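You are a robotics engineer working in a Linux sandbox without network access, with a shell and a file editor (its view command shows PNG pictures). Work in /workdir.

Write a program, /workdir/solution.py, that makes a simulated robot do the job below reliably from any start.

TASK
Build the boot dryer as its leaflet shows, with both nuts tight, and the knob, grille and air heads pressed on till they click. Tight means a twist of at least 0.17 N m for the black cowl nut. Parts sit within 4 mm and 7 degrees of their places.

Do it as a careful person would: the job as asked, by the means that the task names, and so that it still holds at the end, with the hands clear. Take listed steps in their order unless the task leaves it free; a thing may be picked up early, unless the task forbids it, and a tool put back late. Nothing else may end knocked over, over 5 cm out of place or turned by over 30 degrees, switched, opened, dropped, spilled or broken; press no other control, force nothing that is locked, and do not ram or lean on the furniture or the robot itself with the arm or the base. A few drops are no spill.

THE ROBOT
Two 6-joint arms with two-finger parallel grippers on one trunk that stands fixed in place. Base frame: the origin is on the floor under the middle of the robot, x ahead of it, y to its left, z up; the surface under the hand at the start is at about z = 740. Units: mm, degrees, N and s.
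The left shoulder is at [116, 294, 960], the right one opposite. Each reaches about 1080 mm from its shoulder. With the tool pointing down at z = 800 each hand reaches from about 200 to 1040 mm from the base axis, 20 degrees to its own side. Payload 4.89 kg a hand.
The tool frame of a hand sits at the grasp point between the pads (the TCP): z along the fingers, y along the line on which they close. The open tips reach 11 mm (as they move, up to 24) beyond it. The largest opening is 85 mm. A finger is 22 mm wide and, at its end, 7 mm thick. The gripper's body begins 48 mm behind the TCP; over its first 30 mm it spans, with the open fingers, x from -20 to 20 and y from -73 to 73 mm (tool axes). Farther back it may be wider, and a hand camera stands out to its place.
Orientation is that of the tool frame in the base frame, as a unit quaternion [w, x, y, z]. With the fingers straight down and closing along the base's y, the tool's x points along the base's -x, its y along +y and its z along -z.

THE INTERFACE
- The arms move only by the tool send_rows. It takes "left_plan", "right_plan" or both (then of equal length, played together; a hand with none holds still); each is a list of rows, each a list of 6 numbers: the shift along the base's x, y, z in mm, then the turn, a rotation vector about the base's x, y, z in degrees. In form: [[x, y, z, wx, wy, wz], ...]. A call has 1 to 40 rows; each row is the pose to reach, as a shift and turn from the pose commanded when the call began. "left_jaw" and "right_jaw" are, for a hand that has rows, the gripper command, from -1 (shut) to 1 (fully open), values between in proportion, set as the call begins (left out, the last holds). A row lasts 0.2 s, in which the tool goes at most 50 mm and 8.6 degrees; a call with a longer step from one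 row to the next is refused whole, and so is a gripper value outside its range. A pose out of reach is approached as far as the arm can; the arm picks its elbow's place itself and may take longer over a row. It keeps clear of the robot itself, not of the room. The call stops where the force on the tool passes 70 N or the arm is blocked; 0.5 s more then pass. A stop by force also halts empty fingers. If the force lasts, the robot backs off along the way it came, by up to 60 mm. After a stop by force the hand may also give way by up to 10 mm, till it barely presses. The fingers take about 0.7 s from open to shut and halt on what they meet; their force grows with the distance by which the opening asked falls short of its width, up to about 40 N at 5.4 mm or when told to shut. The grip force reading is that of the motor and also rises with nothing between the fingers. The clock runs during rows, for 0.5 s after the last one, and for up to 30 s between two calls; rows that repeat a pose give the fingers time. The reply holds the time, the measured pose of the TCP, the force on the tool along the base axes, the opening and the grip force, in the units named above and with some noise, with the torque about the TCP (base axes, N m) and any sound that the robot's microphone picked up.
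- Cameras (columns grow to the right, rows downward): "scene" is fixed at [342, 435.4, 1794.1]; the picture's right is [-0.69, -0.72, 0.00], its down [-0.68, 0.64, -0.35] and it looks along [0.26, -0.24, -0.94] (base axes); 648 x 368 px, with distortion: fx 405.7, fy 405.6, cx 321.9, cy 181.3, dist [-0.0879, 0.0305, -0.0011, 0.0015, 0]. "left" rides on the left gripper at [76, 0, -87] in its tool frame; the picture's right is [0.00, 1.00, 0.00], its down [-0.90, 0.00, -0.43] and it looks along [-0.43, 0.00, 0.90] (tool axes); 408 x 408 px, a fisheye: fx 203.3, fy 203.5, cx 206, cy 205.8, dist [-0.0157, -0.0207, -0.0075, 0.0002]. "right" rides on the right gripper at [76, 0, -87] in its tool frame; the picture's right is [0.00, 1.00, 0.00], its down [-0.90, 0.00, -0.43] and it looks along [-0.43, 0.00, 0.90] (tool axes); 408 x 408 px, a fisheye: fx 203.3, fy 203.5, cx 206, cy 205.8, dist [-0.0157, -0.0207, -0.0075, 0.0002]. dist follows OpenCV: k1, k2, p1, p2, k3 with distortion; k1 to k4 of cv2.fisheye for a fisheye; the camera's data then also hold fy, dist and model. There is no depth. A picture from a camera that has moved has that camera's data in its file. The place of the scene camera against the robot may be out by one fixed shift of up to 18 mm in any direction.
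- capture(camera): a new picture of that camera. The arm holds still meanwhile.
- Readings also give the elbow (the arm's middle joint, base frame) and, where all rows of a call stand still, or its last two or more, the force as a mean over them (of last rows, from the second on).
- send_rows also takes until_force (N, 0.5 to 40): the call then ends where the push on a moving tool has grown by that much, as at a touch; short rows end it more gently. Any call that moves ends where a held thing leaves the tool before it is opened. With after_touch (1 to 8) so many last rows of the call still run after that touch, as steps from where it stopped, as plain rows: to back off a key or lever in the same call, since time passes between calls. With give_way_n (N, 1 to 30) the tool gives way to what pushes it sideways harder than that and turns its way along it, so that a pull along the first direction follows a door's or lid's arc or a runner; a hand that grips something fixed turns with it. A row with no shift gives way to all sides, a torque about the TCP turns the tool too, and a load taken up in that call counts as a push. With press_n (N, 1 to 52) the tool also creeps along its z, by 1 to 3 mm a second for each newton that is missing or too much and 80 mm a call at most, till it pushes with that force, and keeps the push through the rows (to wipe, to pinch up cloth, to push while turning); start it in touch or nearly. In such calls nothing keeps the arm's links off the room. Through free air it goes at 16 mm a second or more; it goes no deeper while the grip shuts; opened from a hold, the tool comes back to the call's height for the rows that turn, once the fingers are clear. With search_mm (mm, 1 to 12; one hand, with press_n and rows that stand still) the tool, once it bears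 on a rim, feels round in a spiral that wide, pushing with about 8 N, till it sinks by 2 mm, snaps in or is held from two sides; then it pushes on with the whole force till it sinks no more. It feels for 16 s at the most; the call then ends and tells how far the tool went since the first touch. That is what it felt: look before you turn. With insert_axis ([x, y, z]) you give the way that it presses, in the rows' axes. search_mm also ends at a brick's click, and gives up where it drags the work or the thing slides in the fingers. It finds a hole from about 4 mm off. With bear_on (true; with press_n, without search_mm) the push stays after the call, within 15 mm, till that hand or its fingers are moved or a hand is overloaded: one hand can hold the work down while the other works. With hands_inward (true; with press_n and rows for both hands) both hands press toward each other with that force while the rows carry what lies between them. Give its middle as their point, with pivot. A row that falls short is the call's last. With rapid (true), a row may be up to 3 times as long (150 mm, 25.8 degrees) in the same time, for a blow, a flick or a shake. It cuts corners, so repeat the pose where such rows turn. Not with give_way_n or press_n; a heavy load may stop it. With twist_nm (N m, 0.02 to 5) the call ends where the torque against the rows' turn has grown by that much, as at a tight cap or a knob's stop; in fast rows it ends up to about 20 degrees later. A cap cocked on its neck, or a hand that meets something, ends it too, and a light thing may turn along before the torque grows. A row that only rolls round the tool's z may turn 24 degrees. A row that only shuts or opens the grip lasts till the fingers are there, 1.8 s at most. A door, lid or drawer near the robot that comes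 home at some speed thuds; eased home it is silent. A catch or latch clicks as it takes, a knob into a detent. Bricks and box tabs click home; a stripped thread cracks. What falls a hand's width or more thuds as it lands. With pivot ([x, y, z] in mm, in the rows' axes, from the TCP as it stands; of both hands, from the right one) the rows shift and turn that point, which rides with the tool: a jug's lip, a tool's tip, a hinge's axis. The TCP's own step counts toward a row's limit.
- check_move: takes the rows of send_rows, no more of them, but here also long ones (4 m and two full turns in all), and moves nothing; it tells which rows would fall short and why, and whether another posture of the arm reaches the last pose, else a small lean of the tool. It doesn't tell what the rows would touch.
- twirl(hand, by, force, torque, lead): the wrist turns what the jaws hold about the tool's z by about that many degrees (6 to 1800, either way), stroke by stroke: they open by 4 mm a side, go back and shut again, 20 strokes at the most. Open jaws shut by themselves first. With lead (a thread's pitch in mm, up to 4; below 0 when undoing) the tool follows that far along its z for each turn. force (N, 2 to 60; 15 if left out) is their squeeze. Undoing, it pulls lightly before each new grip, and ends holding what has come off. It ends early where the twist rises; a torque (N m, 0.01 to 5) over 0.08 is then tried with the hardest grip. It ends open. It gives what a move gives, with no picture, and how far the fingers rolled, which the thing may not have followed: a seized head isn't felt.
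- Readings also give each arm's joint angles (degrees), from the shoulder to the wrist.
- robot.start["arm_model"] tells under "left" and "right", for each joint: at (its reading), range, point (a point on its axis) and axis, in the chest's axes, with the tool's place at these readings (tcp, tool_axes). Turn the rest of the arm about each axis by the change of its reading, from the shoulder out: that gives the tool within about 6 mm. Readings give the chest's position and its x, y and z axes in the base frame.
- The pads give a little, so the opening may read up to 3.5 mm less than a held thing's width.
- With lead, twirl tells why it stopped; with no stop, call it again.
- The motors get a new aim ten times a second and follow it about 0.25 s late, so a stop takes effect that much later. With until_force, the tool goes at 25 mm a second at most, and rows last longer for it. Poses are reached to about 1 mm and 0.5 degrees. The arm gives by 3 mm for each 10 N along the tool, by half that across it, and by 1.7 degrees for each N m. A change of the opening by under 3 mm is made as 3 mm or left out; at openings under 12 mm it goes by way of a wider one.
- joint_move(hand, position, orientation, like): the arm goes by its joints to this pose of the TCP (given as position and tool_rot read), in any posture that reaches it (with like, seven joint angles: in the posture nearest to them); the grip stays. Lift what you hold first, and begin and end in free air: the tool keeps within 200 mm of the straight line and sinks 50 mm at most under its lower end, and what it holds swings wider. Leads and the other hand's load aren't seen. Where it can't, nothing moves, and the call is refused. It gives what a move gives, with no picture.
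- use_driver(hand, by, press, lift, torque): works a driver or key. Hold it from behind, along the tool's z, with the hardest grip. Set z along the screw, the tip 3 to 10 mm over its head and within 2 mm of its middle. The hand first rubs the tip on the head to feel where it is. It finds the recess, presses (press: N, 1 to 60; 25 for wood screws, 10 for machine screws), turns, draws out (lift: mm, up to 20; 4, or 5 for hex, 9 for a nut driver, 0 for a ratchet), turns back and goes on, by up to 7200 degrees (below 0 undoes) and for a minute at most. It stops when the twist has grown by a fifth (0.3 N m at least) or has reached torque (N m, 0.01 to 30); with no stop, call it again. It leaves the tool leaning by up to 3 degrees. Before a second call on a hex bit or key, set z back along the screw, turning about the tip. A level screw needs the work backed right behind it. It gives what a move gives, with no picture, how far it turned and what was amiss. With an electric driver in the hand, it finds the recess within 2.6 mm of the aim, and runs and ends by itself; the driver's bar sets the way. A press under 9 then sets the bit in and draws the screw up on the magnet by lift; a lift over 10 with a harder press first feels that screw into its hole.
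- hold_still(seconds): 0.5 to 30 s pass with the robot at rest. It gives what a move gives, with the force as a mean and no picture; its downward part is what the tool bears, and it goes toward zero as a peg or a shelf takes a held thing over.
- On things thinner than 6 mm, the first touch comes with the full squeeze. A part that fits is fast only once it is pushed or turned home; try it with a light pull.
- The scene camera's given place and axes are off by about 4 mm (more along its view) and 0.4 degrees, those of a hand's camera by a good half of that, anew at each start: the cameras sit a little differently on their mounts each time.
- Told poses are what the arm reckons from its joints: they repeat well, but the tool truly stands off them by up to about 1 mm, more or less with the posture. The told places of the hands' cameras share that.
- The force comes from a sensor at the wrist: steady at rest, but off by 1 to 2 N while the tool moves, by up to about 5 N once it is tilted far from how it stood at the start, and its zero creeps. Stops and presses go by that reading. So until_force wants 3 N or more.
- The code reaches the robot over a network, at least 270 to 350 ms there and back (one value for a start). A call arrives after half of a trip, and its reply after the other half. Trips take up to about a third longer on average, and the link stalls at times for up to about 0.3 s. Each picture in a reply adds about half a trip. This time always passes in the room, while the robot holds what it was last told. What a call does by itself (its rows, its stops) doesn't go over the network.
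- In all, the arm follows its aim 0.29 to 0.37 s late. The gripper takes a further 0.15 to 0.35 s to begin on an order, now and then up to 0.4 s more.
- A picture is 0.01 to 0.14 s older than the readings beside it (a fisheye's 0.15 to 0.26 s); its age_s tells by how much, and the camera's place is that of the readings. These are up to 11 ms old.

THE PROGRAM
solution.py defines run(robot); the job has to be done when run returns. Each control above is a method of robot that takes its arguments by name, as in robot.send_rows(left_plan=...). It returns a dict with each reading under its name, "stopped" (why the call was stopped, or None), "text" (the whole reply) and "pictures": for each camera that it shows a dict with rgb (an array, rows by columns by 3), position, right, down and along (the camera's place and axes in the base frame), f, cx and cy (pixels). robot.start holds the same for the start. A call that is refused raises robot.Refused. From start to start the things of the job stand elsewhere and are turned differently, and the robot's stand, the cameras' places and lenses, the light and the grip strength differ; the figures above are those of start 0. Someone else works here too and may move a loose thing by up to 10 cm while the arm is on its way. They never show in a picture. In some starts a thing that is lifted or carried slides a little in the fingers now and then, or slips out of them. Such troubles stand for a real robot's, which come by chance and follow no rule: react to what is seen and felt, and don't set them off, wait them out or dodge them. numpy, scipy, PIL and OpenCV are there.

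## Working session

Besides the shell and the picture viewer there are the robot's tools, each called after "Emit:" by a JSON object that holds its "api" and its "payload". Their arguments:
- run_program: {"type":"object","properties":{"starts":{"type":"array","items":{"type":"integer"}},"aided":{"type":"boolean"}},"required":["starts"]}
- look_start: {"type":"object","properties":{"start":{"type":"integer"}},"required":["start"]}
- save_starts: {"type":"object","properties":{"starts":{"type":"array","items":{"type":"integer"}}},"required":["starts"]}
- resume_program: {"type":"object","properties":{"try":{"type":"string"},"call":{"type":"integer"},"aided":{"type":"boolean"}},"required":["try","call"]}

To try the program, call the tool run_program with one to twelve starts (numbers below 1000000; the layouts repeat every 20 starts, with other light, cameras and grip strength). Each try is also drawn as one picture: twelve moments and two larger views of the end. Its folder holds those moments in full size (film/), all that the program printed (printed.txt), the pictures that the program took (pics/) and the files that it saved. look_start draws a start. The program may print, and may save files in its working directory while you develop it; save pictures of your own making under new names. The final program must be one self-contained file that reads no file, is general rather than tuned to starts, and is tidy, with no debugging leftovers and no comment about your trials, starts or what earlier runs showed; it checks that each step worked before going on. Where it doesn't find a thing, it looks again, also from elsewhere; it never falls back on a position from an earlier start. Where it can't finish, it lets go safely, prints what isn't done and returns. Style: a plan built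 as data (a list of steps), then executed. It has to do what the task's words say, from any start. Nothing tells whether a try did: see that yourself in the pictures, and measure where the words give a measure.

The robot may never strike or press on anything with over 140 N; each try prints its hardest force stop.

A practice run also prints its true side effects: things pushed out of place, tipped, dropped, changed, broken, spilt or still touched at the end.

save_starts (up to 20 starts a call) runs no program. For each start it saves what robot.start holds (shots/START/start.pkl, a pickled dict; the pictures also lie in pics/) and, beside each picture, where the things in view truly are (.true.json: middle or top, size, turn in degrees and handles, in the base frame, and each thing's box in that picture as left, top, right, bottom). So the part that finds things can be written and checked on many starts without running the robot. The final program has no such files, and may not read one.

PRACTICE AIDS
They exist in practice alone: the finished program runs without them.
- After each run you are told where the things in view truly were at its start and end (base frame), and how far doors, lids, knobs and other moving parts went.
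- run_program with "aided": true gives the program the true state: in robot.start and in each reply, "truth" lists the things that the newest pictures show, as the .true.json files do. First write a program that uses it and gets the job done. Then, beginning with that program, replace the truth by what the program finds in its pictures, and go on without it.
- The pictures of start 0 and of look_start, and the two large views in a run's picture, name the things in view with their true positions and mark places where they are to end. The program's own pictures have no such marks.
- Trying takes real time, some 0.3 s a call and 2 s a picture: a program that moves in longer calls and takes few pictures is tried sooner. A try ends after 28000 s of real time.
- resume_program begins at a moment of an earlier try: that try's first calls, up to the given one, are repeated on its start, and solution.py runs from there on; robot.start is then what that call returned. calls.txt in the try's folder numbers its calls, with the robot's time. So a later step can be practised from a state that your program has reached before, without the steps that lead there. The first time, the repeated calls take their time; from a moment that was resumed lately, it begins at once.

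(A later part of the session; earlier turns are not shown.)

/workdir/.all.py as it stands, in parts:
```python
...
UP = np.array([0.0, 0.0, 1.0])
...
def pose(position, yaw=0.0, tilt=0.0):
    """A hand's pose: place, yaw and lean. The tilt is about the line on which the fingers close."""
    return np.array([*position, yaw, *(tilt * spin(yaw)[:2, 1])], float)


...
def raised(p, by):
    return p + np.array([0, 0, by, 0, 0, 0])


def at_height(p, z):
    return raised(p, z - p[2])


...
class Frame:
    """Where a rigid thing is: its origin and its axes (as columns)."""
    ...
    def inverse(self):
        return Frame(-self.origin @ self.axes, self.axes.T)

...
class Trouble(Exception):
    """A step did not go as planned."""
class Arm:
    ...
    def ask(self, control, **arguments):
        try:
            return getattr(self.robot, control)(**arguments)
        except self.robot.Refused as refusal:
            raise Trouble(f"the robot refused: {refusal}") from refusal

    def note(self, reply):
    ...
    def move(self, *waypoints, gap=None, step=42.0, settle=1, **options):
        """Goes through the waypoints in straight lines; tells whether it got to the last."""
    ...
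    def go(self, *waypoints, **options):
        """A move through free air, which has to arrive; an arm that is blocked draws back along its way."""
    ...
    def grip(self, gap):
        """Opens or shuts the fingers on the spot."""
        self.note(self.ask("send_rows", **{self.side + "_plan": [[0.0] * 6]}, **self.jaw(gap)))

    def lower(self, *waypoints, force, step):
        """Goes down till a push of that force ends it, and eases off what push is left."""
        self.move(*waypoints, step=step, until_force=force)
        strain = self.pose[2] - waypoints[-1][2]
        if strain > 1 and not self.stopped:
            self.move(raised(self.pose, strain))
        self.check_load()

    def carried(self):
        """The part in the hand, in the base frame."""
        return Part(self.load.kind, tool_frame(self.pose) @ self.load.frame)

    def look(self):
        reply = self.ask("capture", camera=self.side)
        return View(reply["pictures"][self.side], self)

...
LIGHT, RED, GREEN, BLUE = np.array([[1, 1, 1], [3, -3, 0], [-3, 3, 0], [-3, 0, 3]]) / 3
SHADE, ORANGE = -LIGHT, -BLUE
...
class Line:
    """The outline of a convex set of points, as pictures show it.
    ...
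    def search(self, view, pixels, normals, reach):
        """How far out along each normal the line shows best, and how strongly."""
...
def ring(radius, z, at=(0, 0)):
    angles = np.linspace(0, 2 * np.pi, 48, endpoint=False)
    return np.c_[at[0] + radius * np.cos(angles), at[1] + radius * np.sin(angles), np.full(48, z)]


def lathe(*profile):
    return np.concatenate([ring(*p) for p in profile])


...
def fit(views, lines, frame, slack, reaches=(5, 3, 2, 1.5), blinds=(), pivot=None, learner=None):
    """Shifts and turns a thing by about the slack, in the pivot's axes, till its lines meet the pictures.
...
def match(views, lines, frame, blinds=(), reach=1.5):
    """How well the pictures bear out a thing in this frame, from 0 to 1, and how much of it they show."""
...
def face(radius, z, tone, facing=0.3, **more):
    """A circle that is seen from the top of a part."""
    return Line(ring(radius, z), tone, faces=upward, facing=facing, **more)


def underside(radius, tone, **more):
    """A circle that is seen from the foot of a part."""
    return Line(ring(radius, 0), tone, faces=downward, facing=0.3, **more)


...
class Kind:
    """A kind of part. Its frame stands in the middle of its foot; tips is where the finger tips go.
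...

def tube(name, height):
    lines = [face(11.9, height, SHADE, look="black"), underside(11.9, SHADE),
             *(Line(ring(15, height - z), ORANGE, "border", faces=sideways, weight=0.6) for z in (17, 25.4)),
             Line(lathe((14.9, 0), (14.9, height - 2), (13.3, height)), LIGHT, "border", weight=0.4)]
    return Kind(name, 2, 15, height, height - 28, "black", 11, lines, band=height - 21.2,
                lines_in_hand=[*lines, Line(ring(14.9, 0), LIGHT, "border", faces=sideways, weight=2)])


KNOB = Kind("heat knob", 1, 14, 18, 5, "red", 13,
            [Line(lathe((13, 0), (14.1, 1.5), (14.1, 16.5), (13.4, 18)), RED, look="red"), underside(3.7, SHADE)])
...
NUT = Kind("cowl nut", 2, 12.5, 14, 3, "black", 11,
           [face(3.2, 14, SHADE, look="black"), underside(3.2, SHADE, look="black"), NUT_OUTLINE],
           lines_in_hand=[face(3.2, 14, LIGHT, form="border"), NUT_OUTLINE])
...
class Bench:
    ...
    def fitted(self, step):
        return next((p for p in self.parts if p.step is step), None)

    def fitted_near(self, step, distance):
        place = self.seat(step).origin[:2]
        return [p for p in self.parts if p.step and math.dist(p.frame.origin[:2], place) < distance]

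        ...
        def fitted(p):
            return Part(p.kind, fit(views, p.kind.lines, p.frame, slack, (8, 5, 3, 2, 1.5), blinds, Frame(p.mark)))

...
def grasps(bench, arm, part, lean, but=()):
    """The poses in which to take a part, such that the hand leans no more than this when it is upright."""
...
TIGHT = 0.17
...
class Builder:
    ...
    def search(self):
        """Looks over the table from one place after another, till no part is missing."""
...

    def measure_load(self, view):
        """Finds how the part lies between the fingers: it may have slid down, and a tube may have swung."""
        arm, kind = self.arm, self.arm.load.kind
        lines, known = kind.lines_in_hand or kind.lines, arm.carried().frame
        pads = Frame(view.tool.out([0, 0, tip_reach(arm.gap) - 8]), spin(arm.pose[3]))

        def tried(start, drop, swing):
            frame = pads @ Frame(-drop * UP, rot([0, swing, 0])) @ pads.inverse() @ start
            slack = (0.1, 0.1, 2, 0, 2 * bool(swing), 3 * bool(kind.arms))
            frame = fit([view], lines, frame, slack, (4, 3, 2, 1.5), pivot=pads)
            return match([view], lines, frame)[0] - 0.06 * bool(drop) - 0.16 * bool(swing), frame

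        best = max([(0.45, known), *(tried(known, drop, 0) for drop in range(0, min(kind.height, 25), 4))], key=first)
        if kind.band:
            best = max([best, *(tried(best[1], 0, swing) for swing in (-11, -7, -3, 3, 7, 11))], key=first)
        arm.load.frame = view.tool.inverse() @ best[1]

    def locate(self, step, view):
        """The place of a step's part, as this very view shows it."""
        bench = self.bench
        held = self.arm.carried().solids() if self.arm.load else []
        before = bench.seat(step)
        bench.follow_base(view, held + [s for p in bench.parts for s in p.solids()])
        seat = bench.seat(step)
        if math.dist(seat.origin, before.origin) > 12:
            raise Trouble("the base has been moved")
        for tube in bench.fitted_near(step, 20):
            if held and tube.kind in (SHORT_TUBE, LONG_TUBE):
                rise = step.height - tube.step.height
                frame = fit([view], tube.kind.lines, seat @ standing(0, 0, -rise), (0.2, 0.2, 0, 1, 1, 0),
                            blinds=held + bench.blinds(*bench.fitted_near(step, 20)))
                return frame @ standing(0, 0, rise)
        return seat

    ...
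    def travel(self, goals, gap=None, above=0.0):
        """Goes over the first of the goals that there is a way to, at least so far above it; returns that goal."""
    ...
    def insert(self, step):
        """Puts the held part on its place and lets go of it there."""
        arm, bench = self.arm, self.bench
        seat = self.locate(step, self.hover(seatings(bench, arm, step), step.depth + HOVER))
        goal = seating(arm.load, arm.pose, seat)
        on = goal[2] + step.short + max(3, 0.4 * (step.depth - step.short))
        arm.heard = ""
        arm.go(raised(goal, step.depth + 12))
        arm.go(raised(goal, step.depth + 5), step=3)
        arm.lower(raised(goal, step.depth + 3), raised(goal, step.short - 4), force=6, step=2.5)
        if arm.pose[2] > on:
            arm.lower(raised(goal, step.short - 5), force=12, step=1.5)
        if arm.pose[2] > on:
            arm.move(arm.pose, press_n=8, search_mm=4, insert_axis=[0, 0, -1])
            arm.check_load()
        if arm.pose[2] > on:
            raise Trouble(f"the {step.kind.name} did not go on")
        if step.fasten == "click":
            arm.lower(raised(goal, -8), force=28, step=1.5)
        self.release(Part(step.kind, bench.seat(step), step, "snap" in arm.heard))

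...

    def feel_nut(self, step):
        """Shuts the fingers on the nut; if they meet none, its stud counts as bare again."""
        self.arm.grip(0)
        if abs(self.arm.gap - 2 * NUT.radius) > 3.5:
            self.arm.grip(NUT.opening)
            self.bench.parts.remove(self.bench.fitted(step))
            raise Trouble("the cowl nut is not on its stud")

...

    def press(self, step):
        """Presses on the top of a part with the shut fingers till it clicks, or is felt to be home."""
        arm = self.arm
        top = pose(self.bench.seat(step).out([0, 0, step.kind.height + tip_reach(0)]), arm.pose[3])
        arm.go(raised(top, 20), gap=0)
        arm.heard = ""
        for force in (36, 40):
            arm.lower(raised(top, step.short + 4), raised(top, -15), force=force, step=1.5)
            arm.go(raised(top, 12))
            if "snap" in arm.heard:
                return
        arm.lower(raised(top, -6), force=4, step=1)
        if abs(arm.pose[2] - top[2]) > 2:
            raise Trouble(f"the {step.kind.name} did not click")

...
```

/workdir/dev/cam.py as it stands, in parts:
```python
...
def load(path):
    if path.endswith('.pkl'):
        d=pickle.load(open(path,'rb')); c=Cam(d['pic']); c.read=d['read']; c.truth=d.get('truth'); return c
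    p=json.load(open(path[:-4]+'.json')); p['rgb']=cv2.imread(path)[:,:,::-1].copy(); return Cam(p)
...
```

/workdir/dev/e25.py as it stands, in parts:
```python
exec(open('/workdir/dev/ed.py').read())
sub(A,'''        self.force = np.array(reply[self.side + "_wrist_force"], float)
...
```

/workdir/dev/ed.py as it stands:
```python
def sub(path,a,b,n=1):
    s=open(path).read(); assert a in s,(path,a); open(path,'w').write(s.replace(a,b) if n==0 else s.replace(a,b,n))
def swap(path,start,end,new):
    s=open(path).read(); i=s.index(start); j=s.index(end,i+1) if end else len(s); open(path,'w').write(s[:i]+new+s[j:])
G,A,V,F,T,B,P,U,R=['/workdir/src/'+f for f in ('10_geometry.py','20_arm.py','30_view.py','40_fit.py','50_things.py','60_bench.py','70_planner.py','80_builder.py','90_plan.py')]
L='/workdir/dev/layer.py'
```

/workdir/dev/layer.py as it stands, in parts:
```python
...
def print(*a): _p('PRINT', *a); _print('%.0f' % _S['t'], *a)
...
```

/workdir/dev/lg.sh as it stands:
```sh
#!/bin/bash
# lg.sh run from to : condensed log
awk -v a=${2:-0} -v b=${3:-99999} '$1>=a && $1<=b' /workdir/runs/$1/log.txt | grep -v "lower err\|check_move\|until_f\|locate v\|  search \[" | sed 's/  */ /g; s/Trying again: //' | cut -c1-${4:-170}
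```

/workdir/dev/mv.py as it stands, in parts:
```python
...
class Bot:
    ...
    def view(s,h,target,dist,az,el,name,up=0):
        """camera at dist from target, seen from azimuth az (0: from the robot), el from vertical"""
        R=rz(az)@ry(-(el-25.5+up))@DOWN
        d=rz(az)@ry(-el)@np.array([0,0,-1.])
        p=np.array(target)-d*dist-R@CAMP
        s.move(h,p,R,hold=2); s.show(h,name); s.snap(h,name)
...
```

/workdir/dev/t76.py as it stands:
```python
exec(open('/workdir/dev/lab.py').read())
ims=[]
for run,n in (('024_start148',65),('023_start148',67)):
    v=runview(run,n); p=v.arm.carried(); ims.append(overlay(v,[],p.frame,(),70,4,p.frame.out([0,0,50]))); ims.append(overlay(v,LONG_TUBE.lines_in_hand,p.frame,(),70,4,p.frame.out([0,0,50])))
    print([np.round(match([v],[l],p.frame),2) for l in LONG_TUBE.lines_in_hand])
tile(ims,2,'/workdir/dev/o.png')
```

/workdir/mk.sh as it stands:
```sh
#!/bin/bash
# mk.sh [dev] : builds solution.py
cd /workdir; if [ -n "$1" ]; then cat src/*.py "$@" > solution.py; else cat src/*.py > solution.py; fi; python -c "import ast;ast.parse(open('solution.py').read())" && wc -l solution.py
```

View /workdir/dev/o.png

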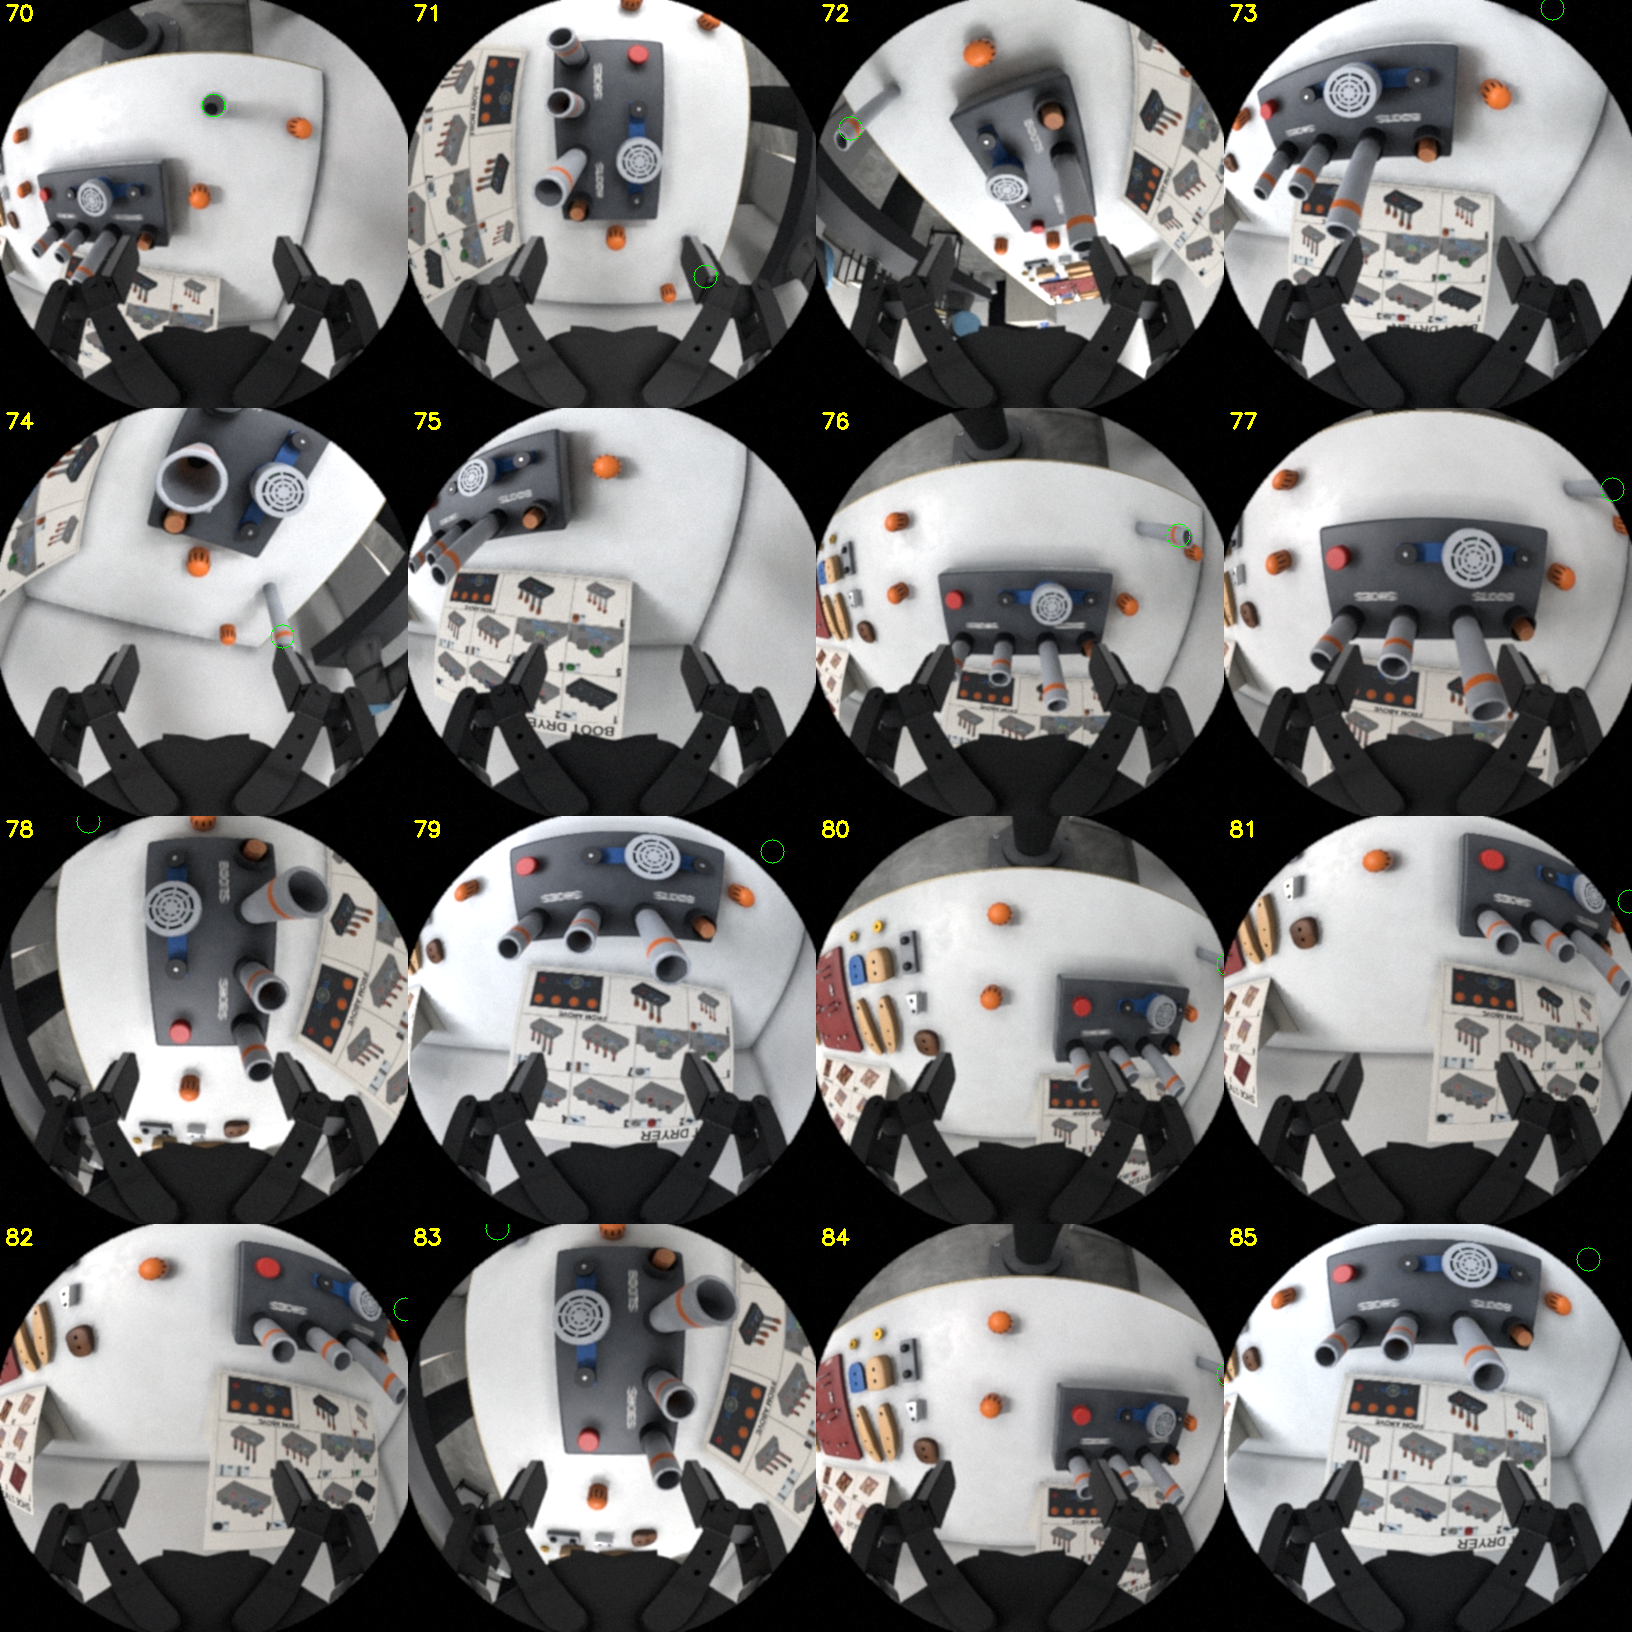

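```bash
cd /workdir/dev; sed -i 's/for l in LONG_TUBE.lines_in_hand\])/for l in LONG_TUBE.lines_in_hand if l.faces is not downward])/' t76.py; OMP_NUM_THREADS=1 python t76.py; cd ..; python - <<'E'
import glob,re
for f in sorted(glob.glob('/workdir/runs/024*/log.txt')):
    L=open(f).read().split('\n'); kind=None
    for i,l in enumerate(L):
        if m:=re.search(r'STEP \d+ (.*)',l): kind=m[1]
        if 'until_f=6 ' in l and 'until_f=12' in L[i+2] and not ('154' in f and int(l.split()[0])>300):
            g=lambda s:re.sub(r'\s+',' ',re.search(r'-> (\[.*?\])',s)[1])
            F=lambda s:re.search(r'F (\[.*?\])',s)[1]
            print(f[18:26],kind[-9:],g(L[i+1]),F(l),'=>',g(L[i+3]),F(L[i+2]),'touch' in L[i+2],'=> '+re.search(r' z (\S+)',L[i+2])[1]+'>'+re.search(r' z (\S+)',L[i+4])[1]+' '+F(L[i+4])+L[i+4].split(':')[-1] if 'search_' in L[i+4] else '')
E
```

```text
[array([0.32, 1.  ]), array([0.88, 0.24]), array([0.18, 0.24]), array([0.67, 0.67]), array([0., 0.])]
[array([0.36, 1.  ]), array([0.26, 0.38]), array([0.9 , 0.37]), array([0.67, 0.75]), array([0.97, 0.34])]
start140 fan wheel [ 0.2 0.5 17. ] [-0.4, -0.9, 0.5] => [-0.4 0.2 4.8] [-0.5, -0.5, -0.3] True 
start140 fan cowl [ 1.3 -0.3 24.1] [-0.5, -0.5, 0.5] => [-0.3 0.5 4.2] [-0.4, 2.6, 9.2] False 
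start142 fan cowl [-0.6 0.1 24.7] [-0.2, -0.3, 0.4] => [-0.3 0. 25.7] [0.1, -0.3, 1.2] True => 847.8>826.6 [-0.3, 0.3, 0.4] [1.9, -0.1, -21.1]}
start142 cowl nut [ 0.7 -1. 13.2] [0.5, -0.6, 0.8] => [ 0.5 -0.6 14.5] [0.5, -1.5, 0.7] True => 841.5>833.4 [0.3, 0.8, 1.0] [0.1, -1.4, -8.1]}
start143 st filter [1.2 0. 9.3] [2.7, -0.8, -1.0] => [ 1.2 -0.1 9.8] [4.4, -1.9, -1.2] True => 858.9>851.9 [-0.4, 1.5, 1.4] [1.6, -0.9, 0.2]}
start145 air head [ 0.9 -0.3 7.1] [-0.4, 0.4, 0.0] => [-0.3 -0.1 2.6] [0.7, 1.5, 5.6] False 
start145 air head [0.5 0.2 7.1] [-0.6, 0.0, -0.1] => [-0.2 0.3 2.2] [-1.1, -0.3, 5.1] False 
start147 fan wheel [-0. 0.4 16.7] [-0.6, 0.3, 0.8] => [-0.1 0.3 17.1] [-0.8, 0.7, -0.1] True => 834.3>821.8 [0.2, -0.2, 0.6] [-0.4, 0.9, -0.1]}
start147 cowl nut [ 0.1 0.1 11.7] [-0.3, -0.3, -1.1] => [-0.2 0. 5.1] [-0.1, -0.2, -0.1] True 
start148 fan cowl [-0.6 -0.6 20.1] [0.1, -2.8, -1.7] => [-0. -2.3 16.4] [0.5, -4.5, 0.9] True => 839.2>827.4 [-0.9, 0.2, 0.9] [0.0, 2.6, -11.8]}
start148 st filter [ 0.2 -0.4 9.9] [-1.0, -2.7, 0.8] => [ 0.1 -0.3 5.4] [0.4, -3.2, 10.8] False 
start148 an grille [-0.3 0.1 9.6] [-0.3, -1.7, 0.7] => [ 0.1 -0.8 9.8] [0.0, -3.1, 1.2] True => 850.4>845.8 [-0.5, 0.8, 2.3] [0.9, -0.8, -4.6]}
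start148  air tube [ 0.6 0. 43. ] [1.0, -0.2, 1.4] => [ 0.5 -0.6 44. ] [0.5, -0.2, 1.9] True => 974.5>974.2 [0.0, -0.1, 8.4] [0.2, -0.1, -0.1]}
start148  air tube [-0.3 -0.4 43.6] [0.7, -0.3, 1.1] => [ 0.1 0.2 44.8] [0.1, -0.4, 2.6] True => 974.6>974.3 [1.1, -0.4, 7.3] [-0.8, -0.2, 0.0]}
start148 air head [0.6 0.8 7.8] [-0.2, 0.1, -0.3] => [-1.2 -0.2 3.4] [0.5, 0.0, 5.1] False 
start149 air head [-0. -0.4 7.7] [0.6, 0.0, -0.3] => [-0.3 0.7 2.8] [1.0, -0.4, 5.2] False 
start151 cowl nut [-0.2 -0.2 11.9] [-1.0, -1.7, -0.3] => [-1. -0.3 5. ] [-0.7, -3.5, 0.6] True 
start151 air head [-0.2 -0.3 7.4] [0.8, 0.4, -0.2] => [ 0.3 -0.4 2.6] [-0.3, 0.2, 4.7] False 
start152 fan cowl [ 0.4 0.5 25.5] [0.2, 0.3, 0.9] => [0.6 0.4 5.7] [0.7, -0.2, 1.3] True 
start152 cowl nut [ 0. -0.2 13.2] [-0.7, -0.8, 2.2] => [ 0.3 -0.5 13.7] [-0.2, -1.6, 1.3] True => 844.5>836.0 [0.2, -0.1, 1.4] [-0.3, 0.9, -7.9]}
start152 air head [ 0.5 -0.4 7.7] [-0.4, -0.1, 0.3] => [ 0.3 -0. 3.4] [-0.3, -1.1, 5.8] False 
start152 air head [0. 0. 7.2] [-1.1, -0.6, 0.1] => [-0.1 0. 2.5] [-1.3, -0.7, 6.4] False 
start154 cowl nut [ 0.2 -1.2 12. ] [-0.4, -1.6, 1.6] => [ 0. -1.1 12.6] [-0.7, -1.2, -0.4] True => 841.2>832.5 [3.0, -6.6, -2.1] [-7.4, 1.3, -1.2]}
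start155 an grille [ 0.3 -0.1 9.6] [-1.2, 0.5, 0.7] => [0.2 0.3 5.4] [-1.3, 0.4, 1.9] True 
start155 air head [-0.1 0.2 7.2] [-1.2, 1.5, -0.1] => [-0.3 0.5 3. ] [-1.8, 0.8, 5.9] False 
start156 cowl nut [ 0.3 -0.8 13.7] [0.9, -2.9, -1.1] => [-0.1 -0.9 7.3] [2.2, -3.8, 0.4] True 
start156 an grille [ 0.2 -0.6 8.8] [-0.1, 0.0, -0.6] => [ 0.2 -0.6 5.7] [0.4, -1.0, 0.2] True 
```

View /workdir/dev/o.png

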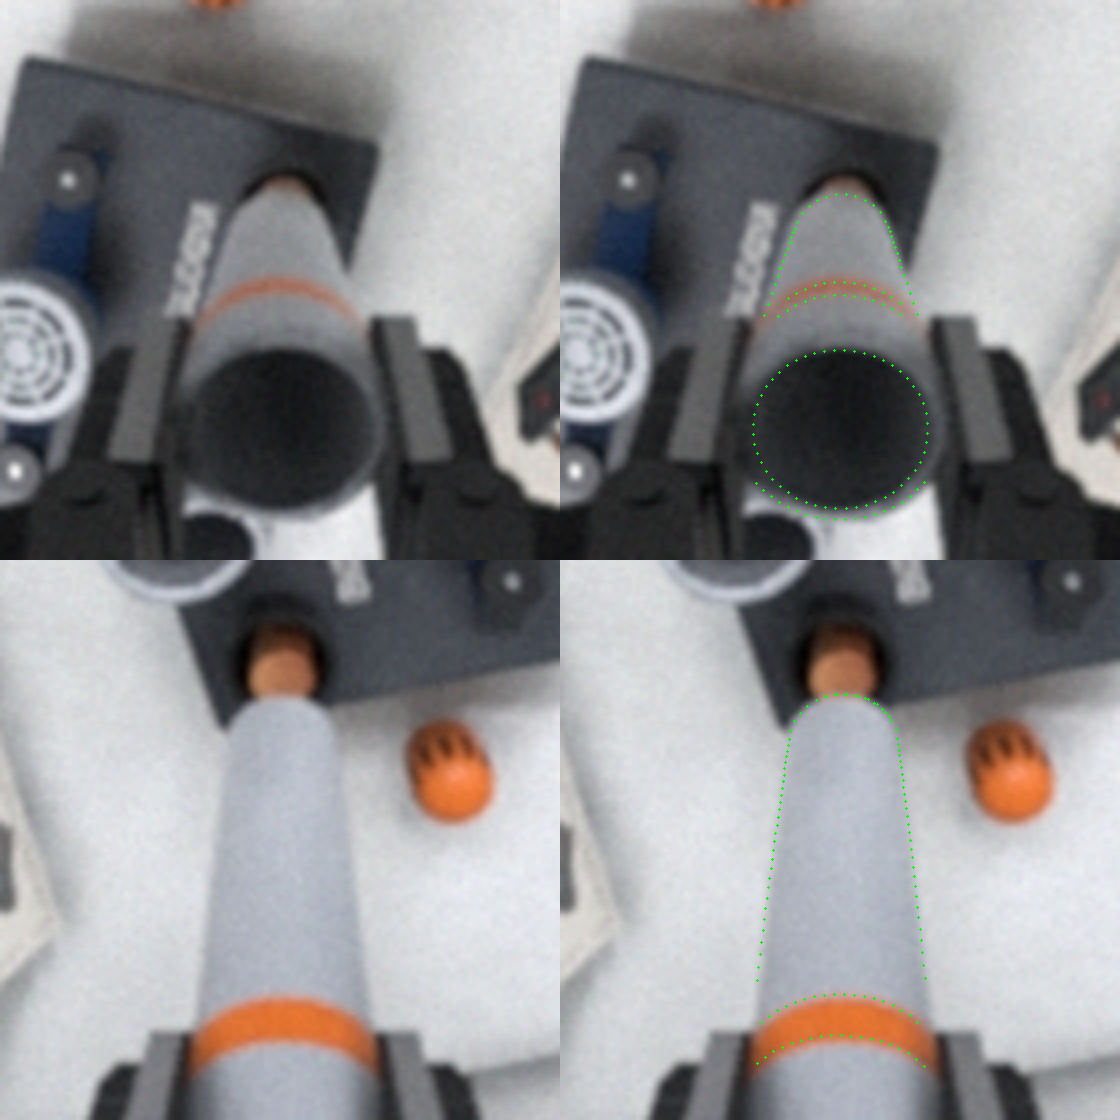

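```bash
cd /workdir/dev && cat > e26.py <<'E'
exec(open('/workdir/dev/ed.py').read())
swap(U,'    def measure_load(self, view):','    def locate(','''    def measure_load(self, view):
        """Finds how far the part has slid down between the fingers."""
        arm, kind = self.arm, self.arm.load.kind
        lines, known = kind.lines_in_hand or kind.lines, arm.carried().frame
        best = 0.45
        for drop in range(0, min(kind.height, 25), 4):
            frame = Frame(known.origin - drop * UP, known.axes)
            frame = fit([view], lines, frame, (0.1, 0.1, 2, 0, 0, 3 * bool(kind.arms)), (4, 3, 2, 1.5))
            score = match([view], lines, frame)[0] - 0.06 * bool(drop)
            if score > best:
                best, arm.load.frame = score, view.tool.inverse() @ frame

''')
swap(T,'def tube(name, height):','KNOB = ','''def tube(name, height):
    band = [Line(ring(15, height - z), ORANGE, "border", faces=sideways, weight=0.6) for z in (17, 25.4)]
    return Kind(name, 2, 15, height, height - 28, "black", 11,
                [face(11.9, height, SHADE, look="black"), underside(11.9, SHADE), *band,
                 Line(lathe((14.9, 0), (14.9, height - 2), (13.3, height)), LIGHT, "border", weight=0.4)],
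                band=height - 21.2)


''')
sub(U,'''            arm.lower(raised(goal, step.short - 5), force=12, step=1.5)''','''            arm.lower(at_height(arm.pose, goal[2] + step.short - 5), force=12, step=1.5)''')
swap(U,'    def feel_nut(self, step):','    def press(','''    def grip_nut(self, step):
        """Shuts the fingers round the nut on its stud; tells whether they feel it there."""
        arm, bench = self.arm, self.bench
        goal = self.travel(grasps(bench, arm, bench.fitted(step), 0, bench.fitted_near(step, 70)), above=60)
        arm.go(raised(goal, 60), gap=NUT.opening, settle=2)
        goal[:2] = self.locate(step, arm.look()).origin[:2]
        arm.go(raised(goal, 30))
        arm.lower(raised(goal, 24), raised(goal, step.short), force=5, step=3)
        arm.grip(0)
        if abs(arm.gap - 2 * NUT.radius) < 3.5:
            return True
        arm.grip(NUT.opening)
        return False

    def tighten(self, step):
        """Spins the nut down its stud till it withstands more than the twist asked for."""
        arm, bench = self.arm, self.bench
        if not any(self.grip_nut(step) for _ in range(2)):
            bench.parts.remove(bench.fitted(step))
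            raise Trouble("the cowl nut is not on its stud")
        for _ in range(6):
            arm.note(arm.ask("twirl", hand=arm.side, by=1800, lead=1.0, torque=0.25))
            if arm.stopped:
                arm.grip(0)
                yaw, held = arm.pose[3], abs(arm.gap - 2 * NUT.radius) < 3.5
                arm.move(*(arm.pose - (0, 0, 0, turn, 0, 0) for turn in range(1, 16)), twist_nm=TIGHT + 0.03)
                tight = held and "torque grew" in str(arm.stopped) and yaw - arm.pose[3] < 10
                arm.grip(NUT.opening)
                if tight:
                    return
                if not held:
                    break
        raise Trouble("the cowl nut did not get tight")

''')
E
python e26.py; sed -i "s/            cases\['turn'\].*//" t72.py; OMP_NUM_THREADS=1 timeout 500 python t72.py | cut -c1-130 | head -24; cd ..; dev/lg.sh 024_start145 30 90; dev/lg.sh 024_start155 580 640
```

```text
long air tube    | n n 41 xy 0.0/0.0 >1.2:  0% z 0.7/ 1.6 t 0.0/ 0.0 | s n 14 xy 0.0/0.1 >1.2:  0% z 0.7/ 1.9 t 0.0/ 0.0 | t n  1 
short air tube   | n n 54 xy 0.0/0.1 >1.2:  0% z 0.6/ 2.9 t 0.0/ 0.0 | s n 16 xy 0.0/0.1 >1.2:  0% z 0.5/ 3.0 t 0.0/ 0.0 | t n  1 
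air head         | n n133 xy 0.0/0.1 >1.2:  0% z 0.9/ 2.8 t 0.0/ 0.0 | s n 46 xy 0.0/0.1 >1.2:  0% z 1.0/17.8 t 0.0/ 0.0 | t n  1 
cedar cartridge  | n n116 xy 0.0/0.1 >1.2:  0% z 0.5/ 2.7 t 0.0/ 0.0 | s n 41 xy 0.0/0.0 >1.2:  0% z 0.8/ 2.4 t 0.0/ 0.0 | t n  1 
fan cowl         | n n 29 xy 0.1/0.1 >1.2:  0% z 0.6/ 1.9 t 0.0/ 0.0 | s n 10 xy 0.1/0.1 >1.2:  0% z 0.5/19.5 t 0.0/ 0.0 | t n  1 
dust filter      | n n 29 xy 0.0/0.1 >1.2:  0% z 0.3/ 1.5 t 0.0/ 0.0 | s n  8 xy 0.0/0.0 >1.2:  0% z 0.7/ 1.7 t 0.0/ 0.0 | t n  1 
heat knob        | n n 39 xy 0.0/0.0 >1.2:  0% z 0.4/ 3.6 t 0.0/ 0.0 | s n 13 xy 0.0/0.0 >1.2:  0% z 0.3/ 1.3 t 0.0/ 0.0 | t n  1 
fan wheel        | n n 32 xy 0.0/0.0 >1.2:  0% z 0.5/ 1.4 t 0.0/ 0.0 | s n 12 xy 0.0/0.0 >1.2:  0% z 0.8/ 1.3 t 0.0/ 0.0 | t n  1 
fan grille       | n n 26 xy 0.1/0.1 >1.2:  0% z 1.1/ 2.1 t 0.0/ 0.0 | s n  8 xy 0.1/0.1 >1.2:  0% z 1.1/ 2.1 t 0.0/ 0.0 | t n  1 
cowl nut         | n n 66 xy 0.0/0.0 >1.2:  0% z 0.7/ 3.2 t 0.0/ 0.0 | s n 23 xy 0.0/0.0 >1.2:  0% z 1.0/ 6.2 t 0.0/ 0.0 | t n  1 
     017_start117 53 heat knob lean 31 err [0.  3.6 0. ]
SLID 015_start101 54 cedar cartridge lean 0 moved [ 0.  0. -0.] turn 0.0 | true [-2.   1.3 -0.7] tilt 7
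SLID 017_start101 216 air head lean 0 moved [ 0.   0.  -4.2] turn 0.0 | true [ 0.9  0.9 -5.9] tilt 1
SLID 017_start117 133 air head lean 45 moved [-0.  -0.   0.7] turn 0.0 | true [ 0.1 -0.   2.2] tilt 4
SLID 017_start117 30 heat knob lean 3 moved [-0.   0.  -1.7] turn 0.0 | true [-1.7 -0.3 -1.6] tilt 3
SLID 017_start117 39 heat knob lean 2 moved [-0.  0.  1.] turn 0.0 | true [ 0.1  0.  -2.9] tilt 3
SLID 017_start119 62 short air tube lean 23 moved [-0.   0.   0.8] turn 0.0 | true [ 0.1 -0.1 -8.6] tilt 3
SLID 017_start119 71 long air tube lean 0 moved [  0.   -0.  -19.2] turn 0.0 | true [  0.3   0.5 -19.3] tilt 1
SLID 018_start125 119 cedar cartridge lean 30 moved [0. 0. 0.] turn 0.0 | true [0.2 0.2 3.3] tilt 1
SLID 019_start126 205 cedar cartridge lean 37 moved [0.  0.  0.9] turn 0.0 | true [-1.7 -0.5  1.6] tilt 3
SLID 019_start134 41 fan wheel lean 52 moved [-0.  -0.   2.1] turn 0.0 | true [ 0.  -0.1  2.8] tilt 4
SLID 023_start140 30 heat knob lean 0 moved [-0.  -0.  -0.5] turn 0.0 | true [ 0.6 -1.2  0. ] tilt 4
SLID 023_start141 51 cedar cartridge lean 0 moved [0. 0. 0.] turn 0.0 | true [-2.6  0.1  0.6] tilt 9
time 56
 36 #28 survey [523.5 149.3 739.6] -0.0 mount [2.4 1.2 6.3 0.1 0.1 0.1] missing []
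 36 #28 STEP 0 heat knob
 56 #35 PRINT the fingers did not get hold of the heat knob.
 65 #41 suspect v11 heat knob [327.3 314.6 754. ] axis [-48. -88. 0.] m 0.89 true [ 0.7 2.4 -5. ] t0
 584 #149 inspect v30 dust filter score 0.46 h 1.4 true [-0.3 -0. 0.3] t0
 584 #149 STEP 6 fan grille
 599 #157 PRINT the fingers did not get hold of the fan grille.
 609 #163 suspect v33 fan grille [478.2 103.9 749. ] axis [ 0. 0. 100.] m 0.72 true [0.8 0.1 0. ] t0
 638 #177 FOUND v36 fan grille [478.5 104.2 749. ] axis [ -0. -0. 100.] tilt 0 m 0.90 true [ 0.5 -0.2 -0. ] t0
 638 #177 searched []
 638 #177 STEP 6 fan grille
```

```bash
cd /workdir && ./mk.sh dev/layer.py
```

```text
1926 solution.py
```

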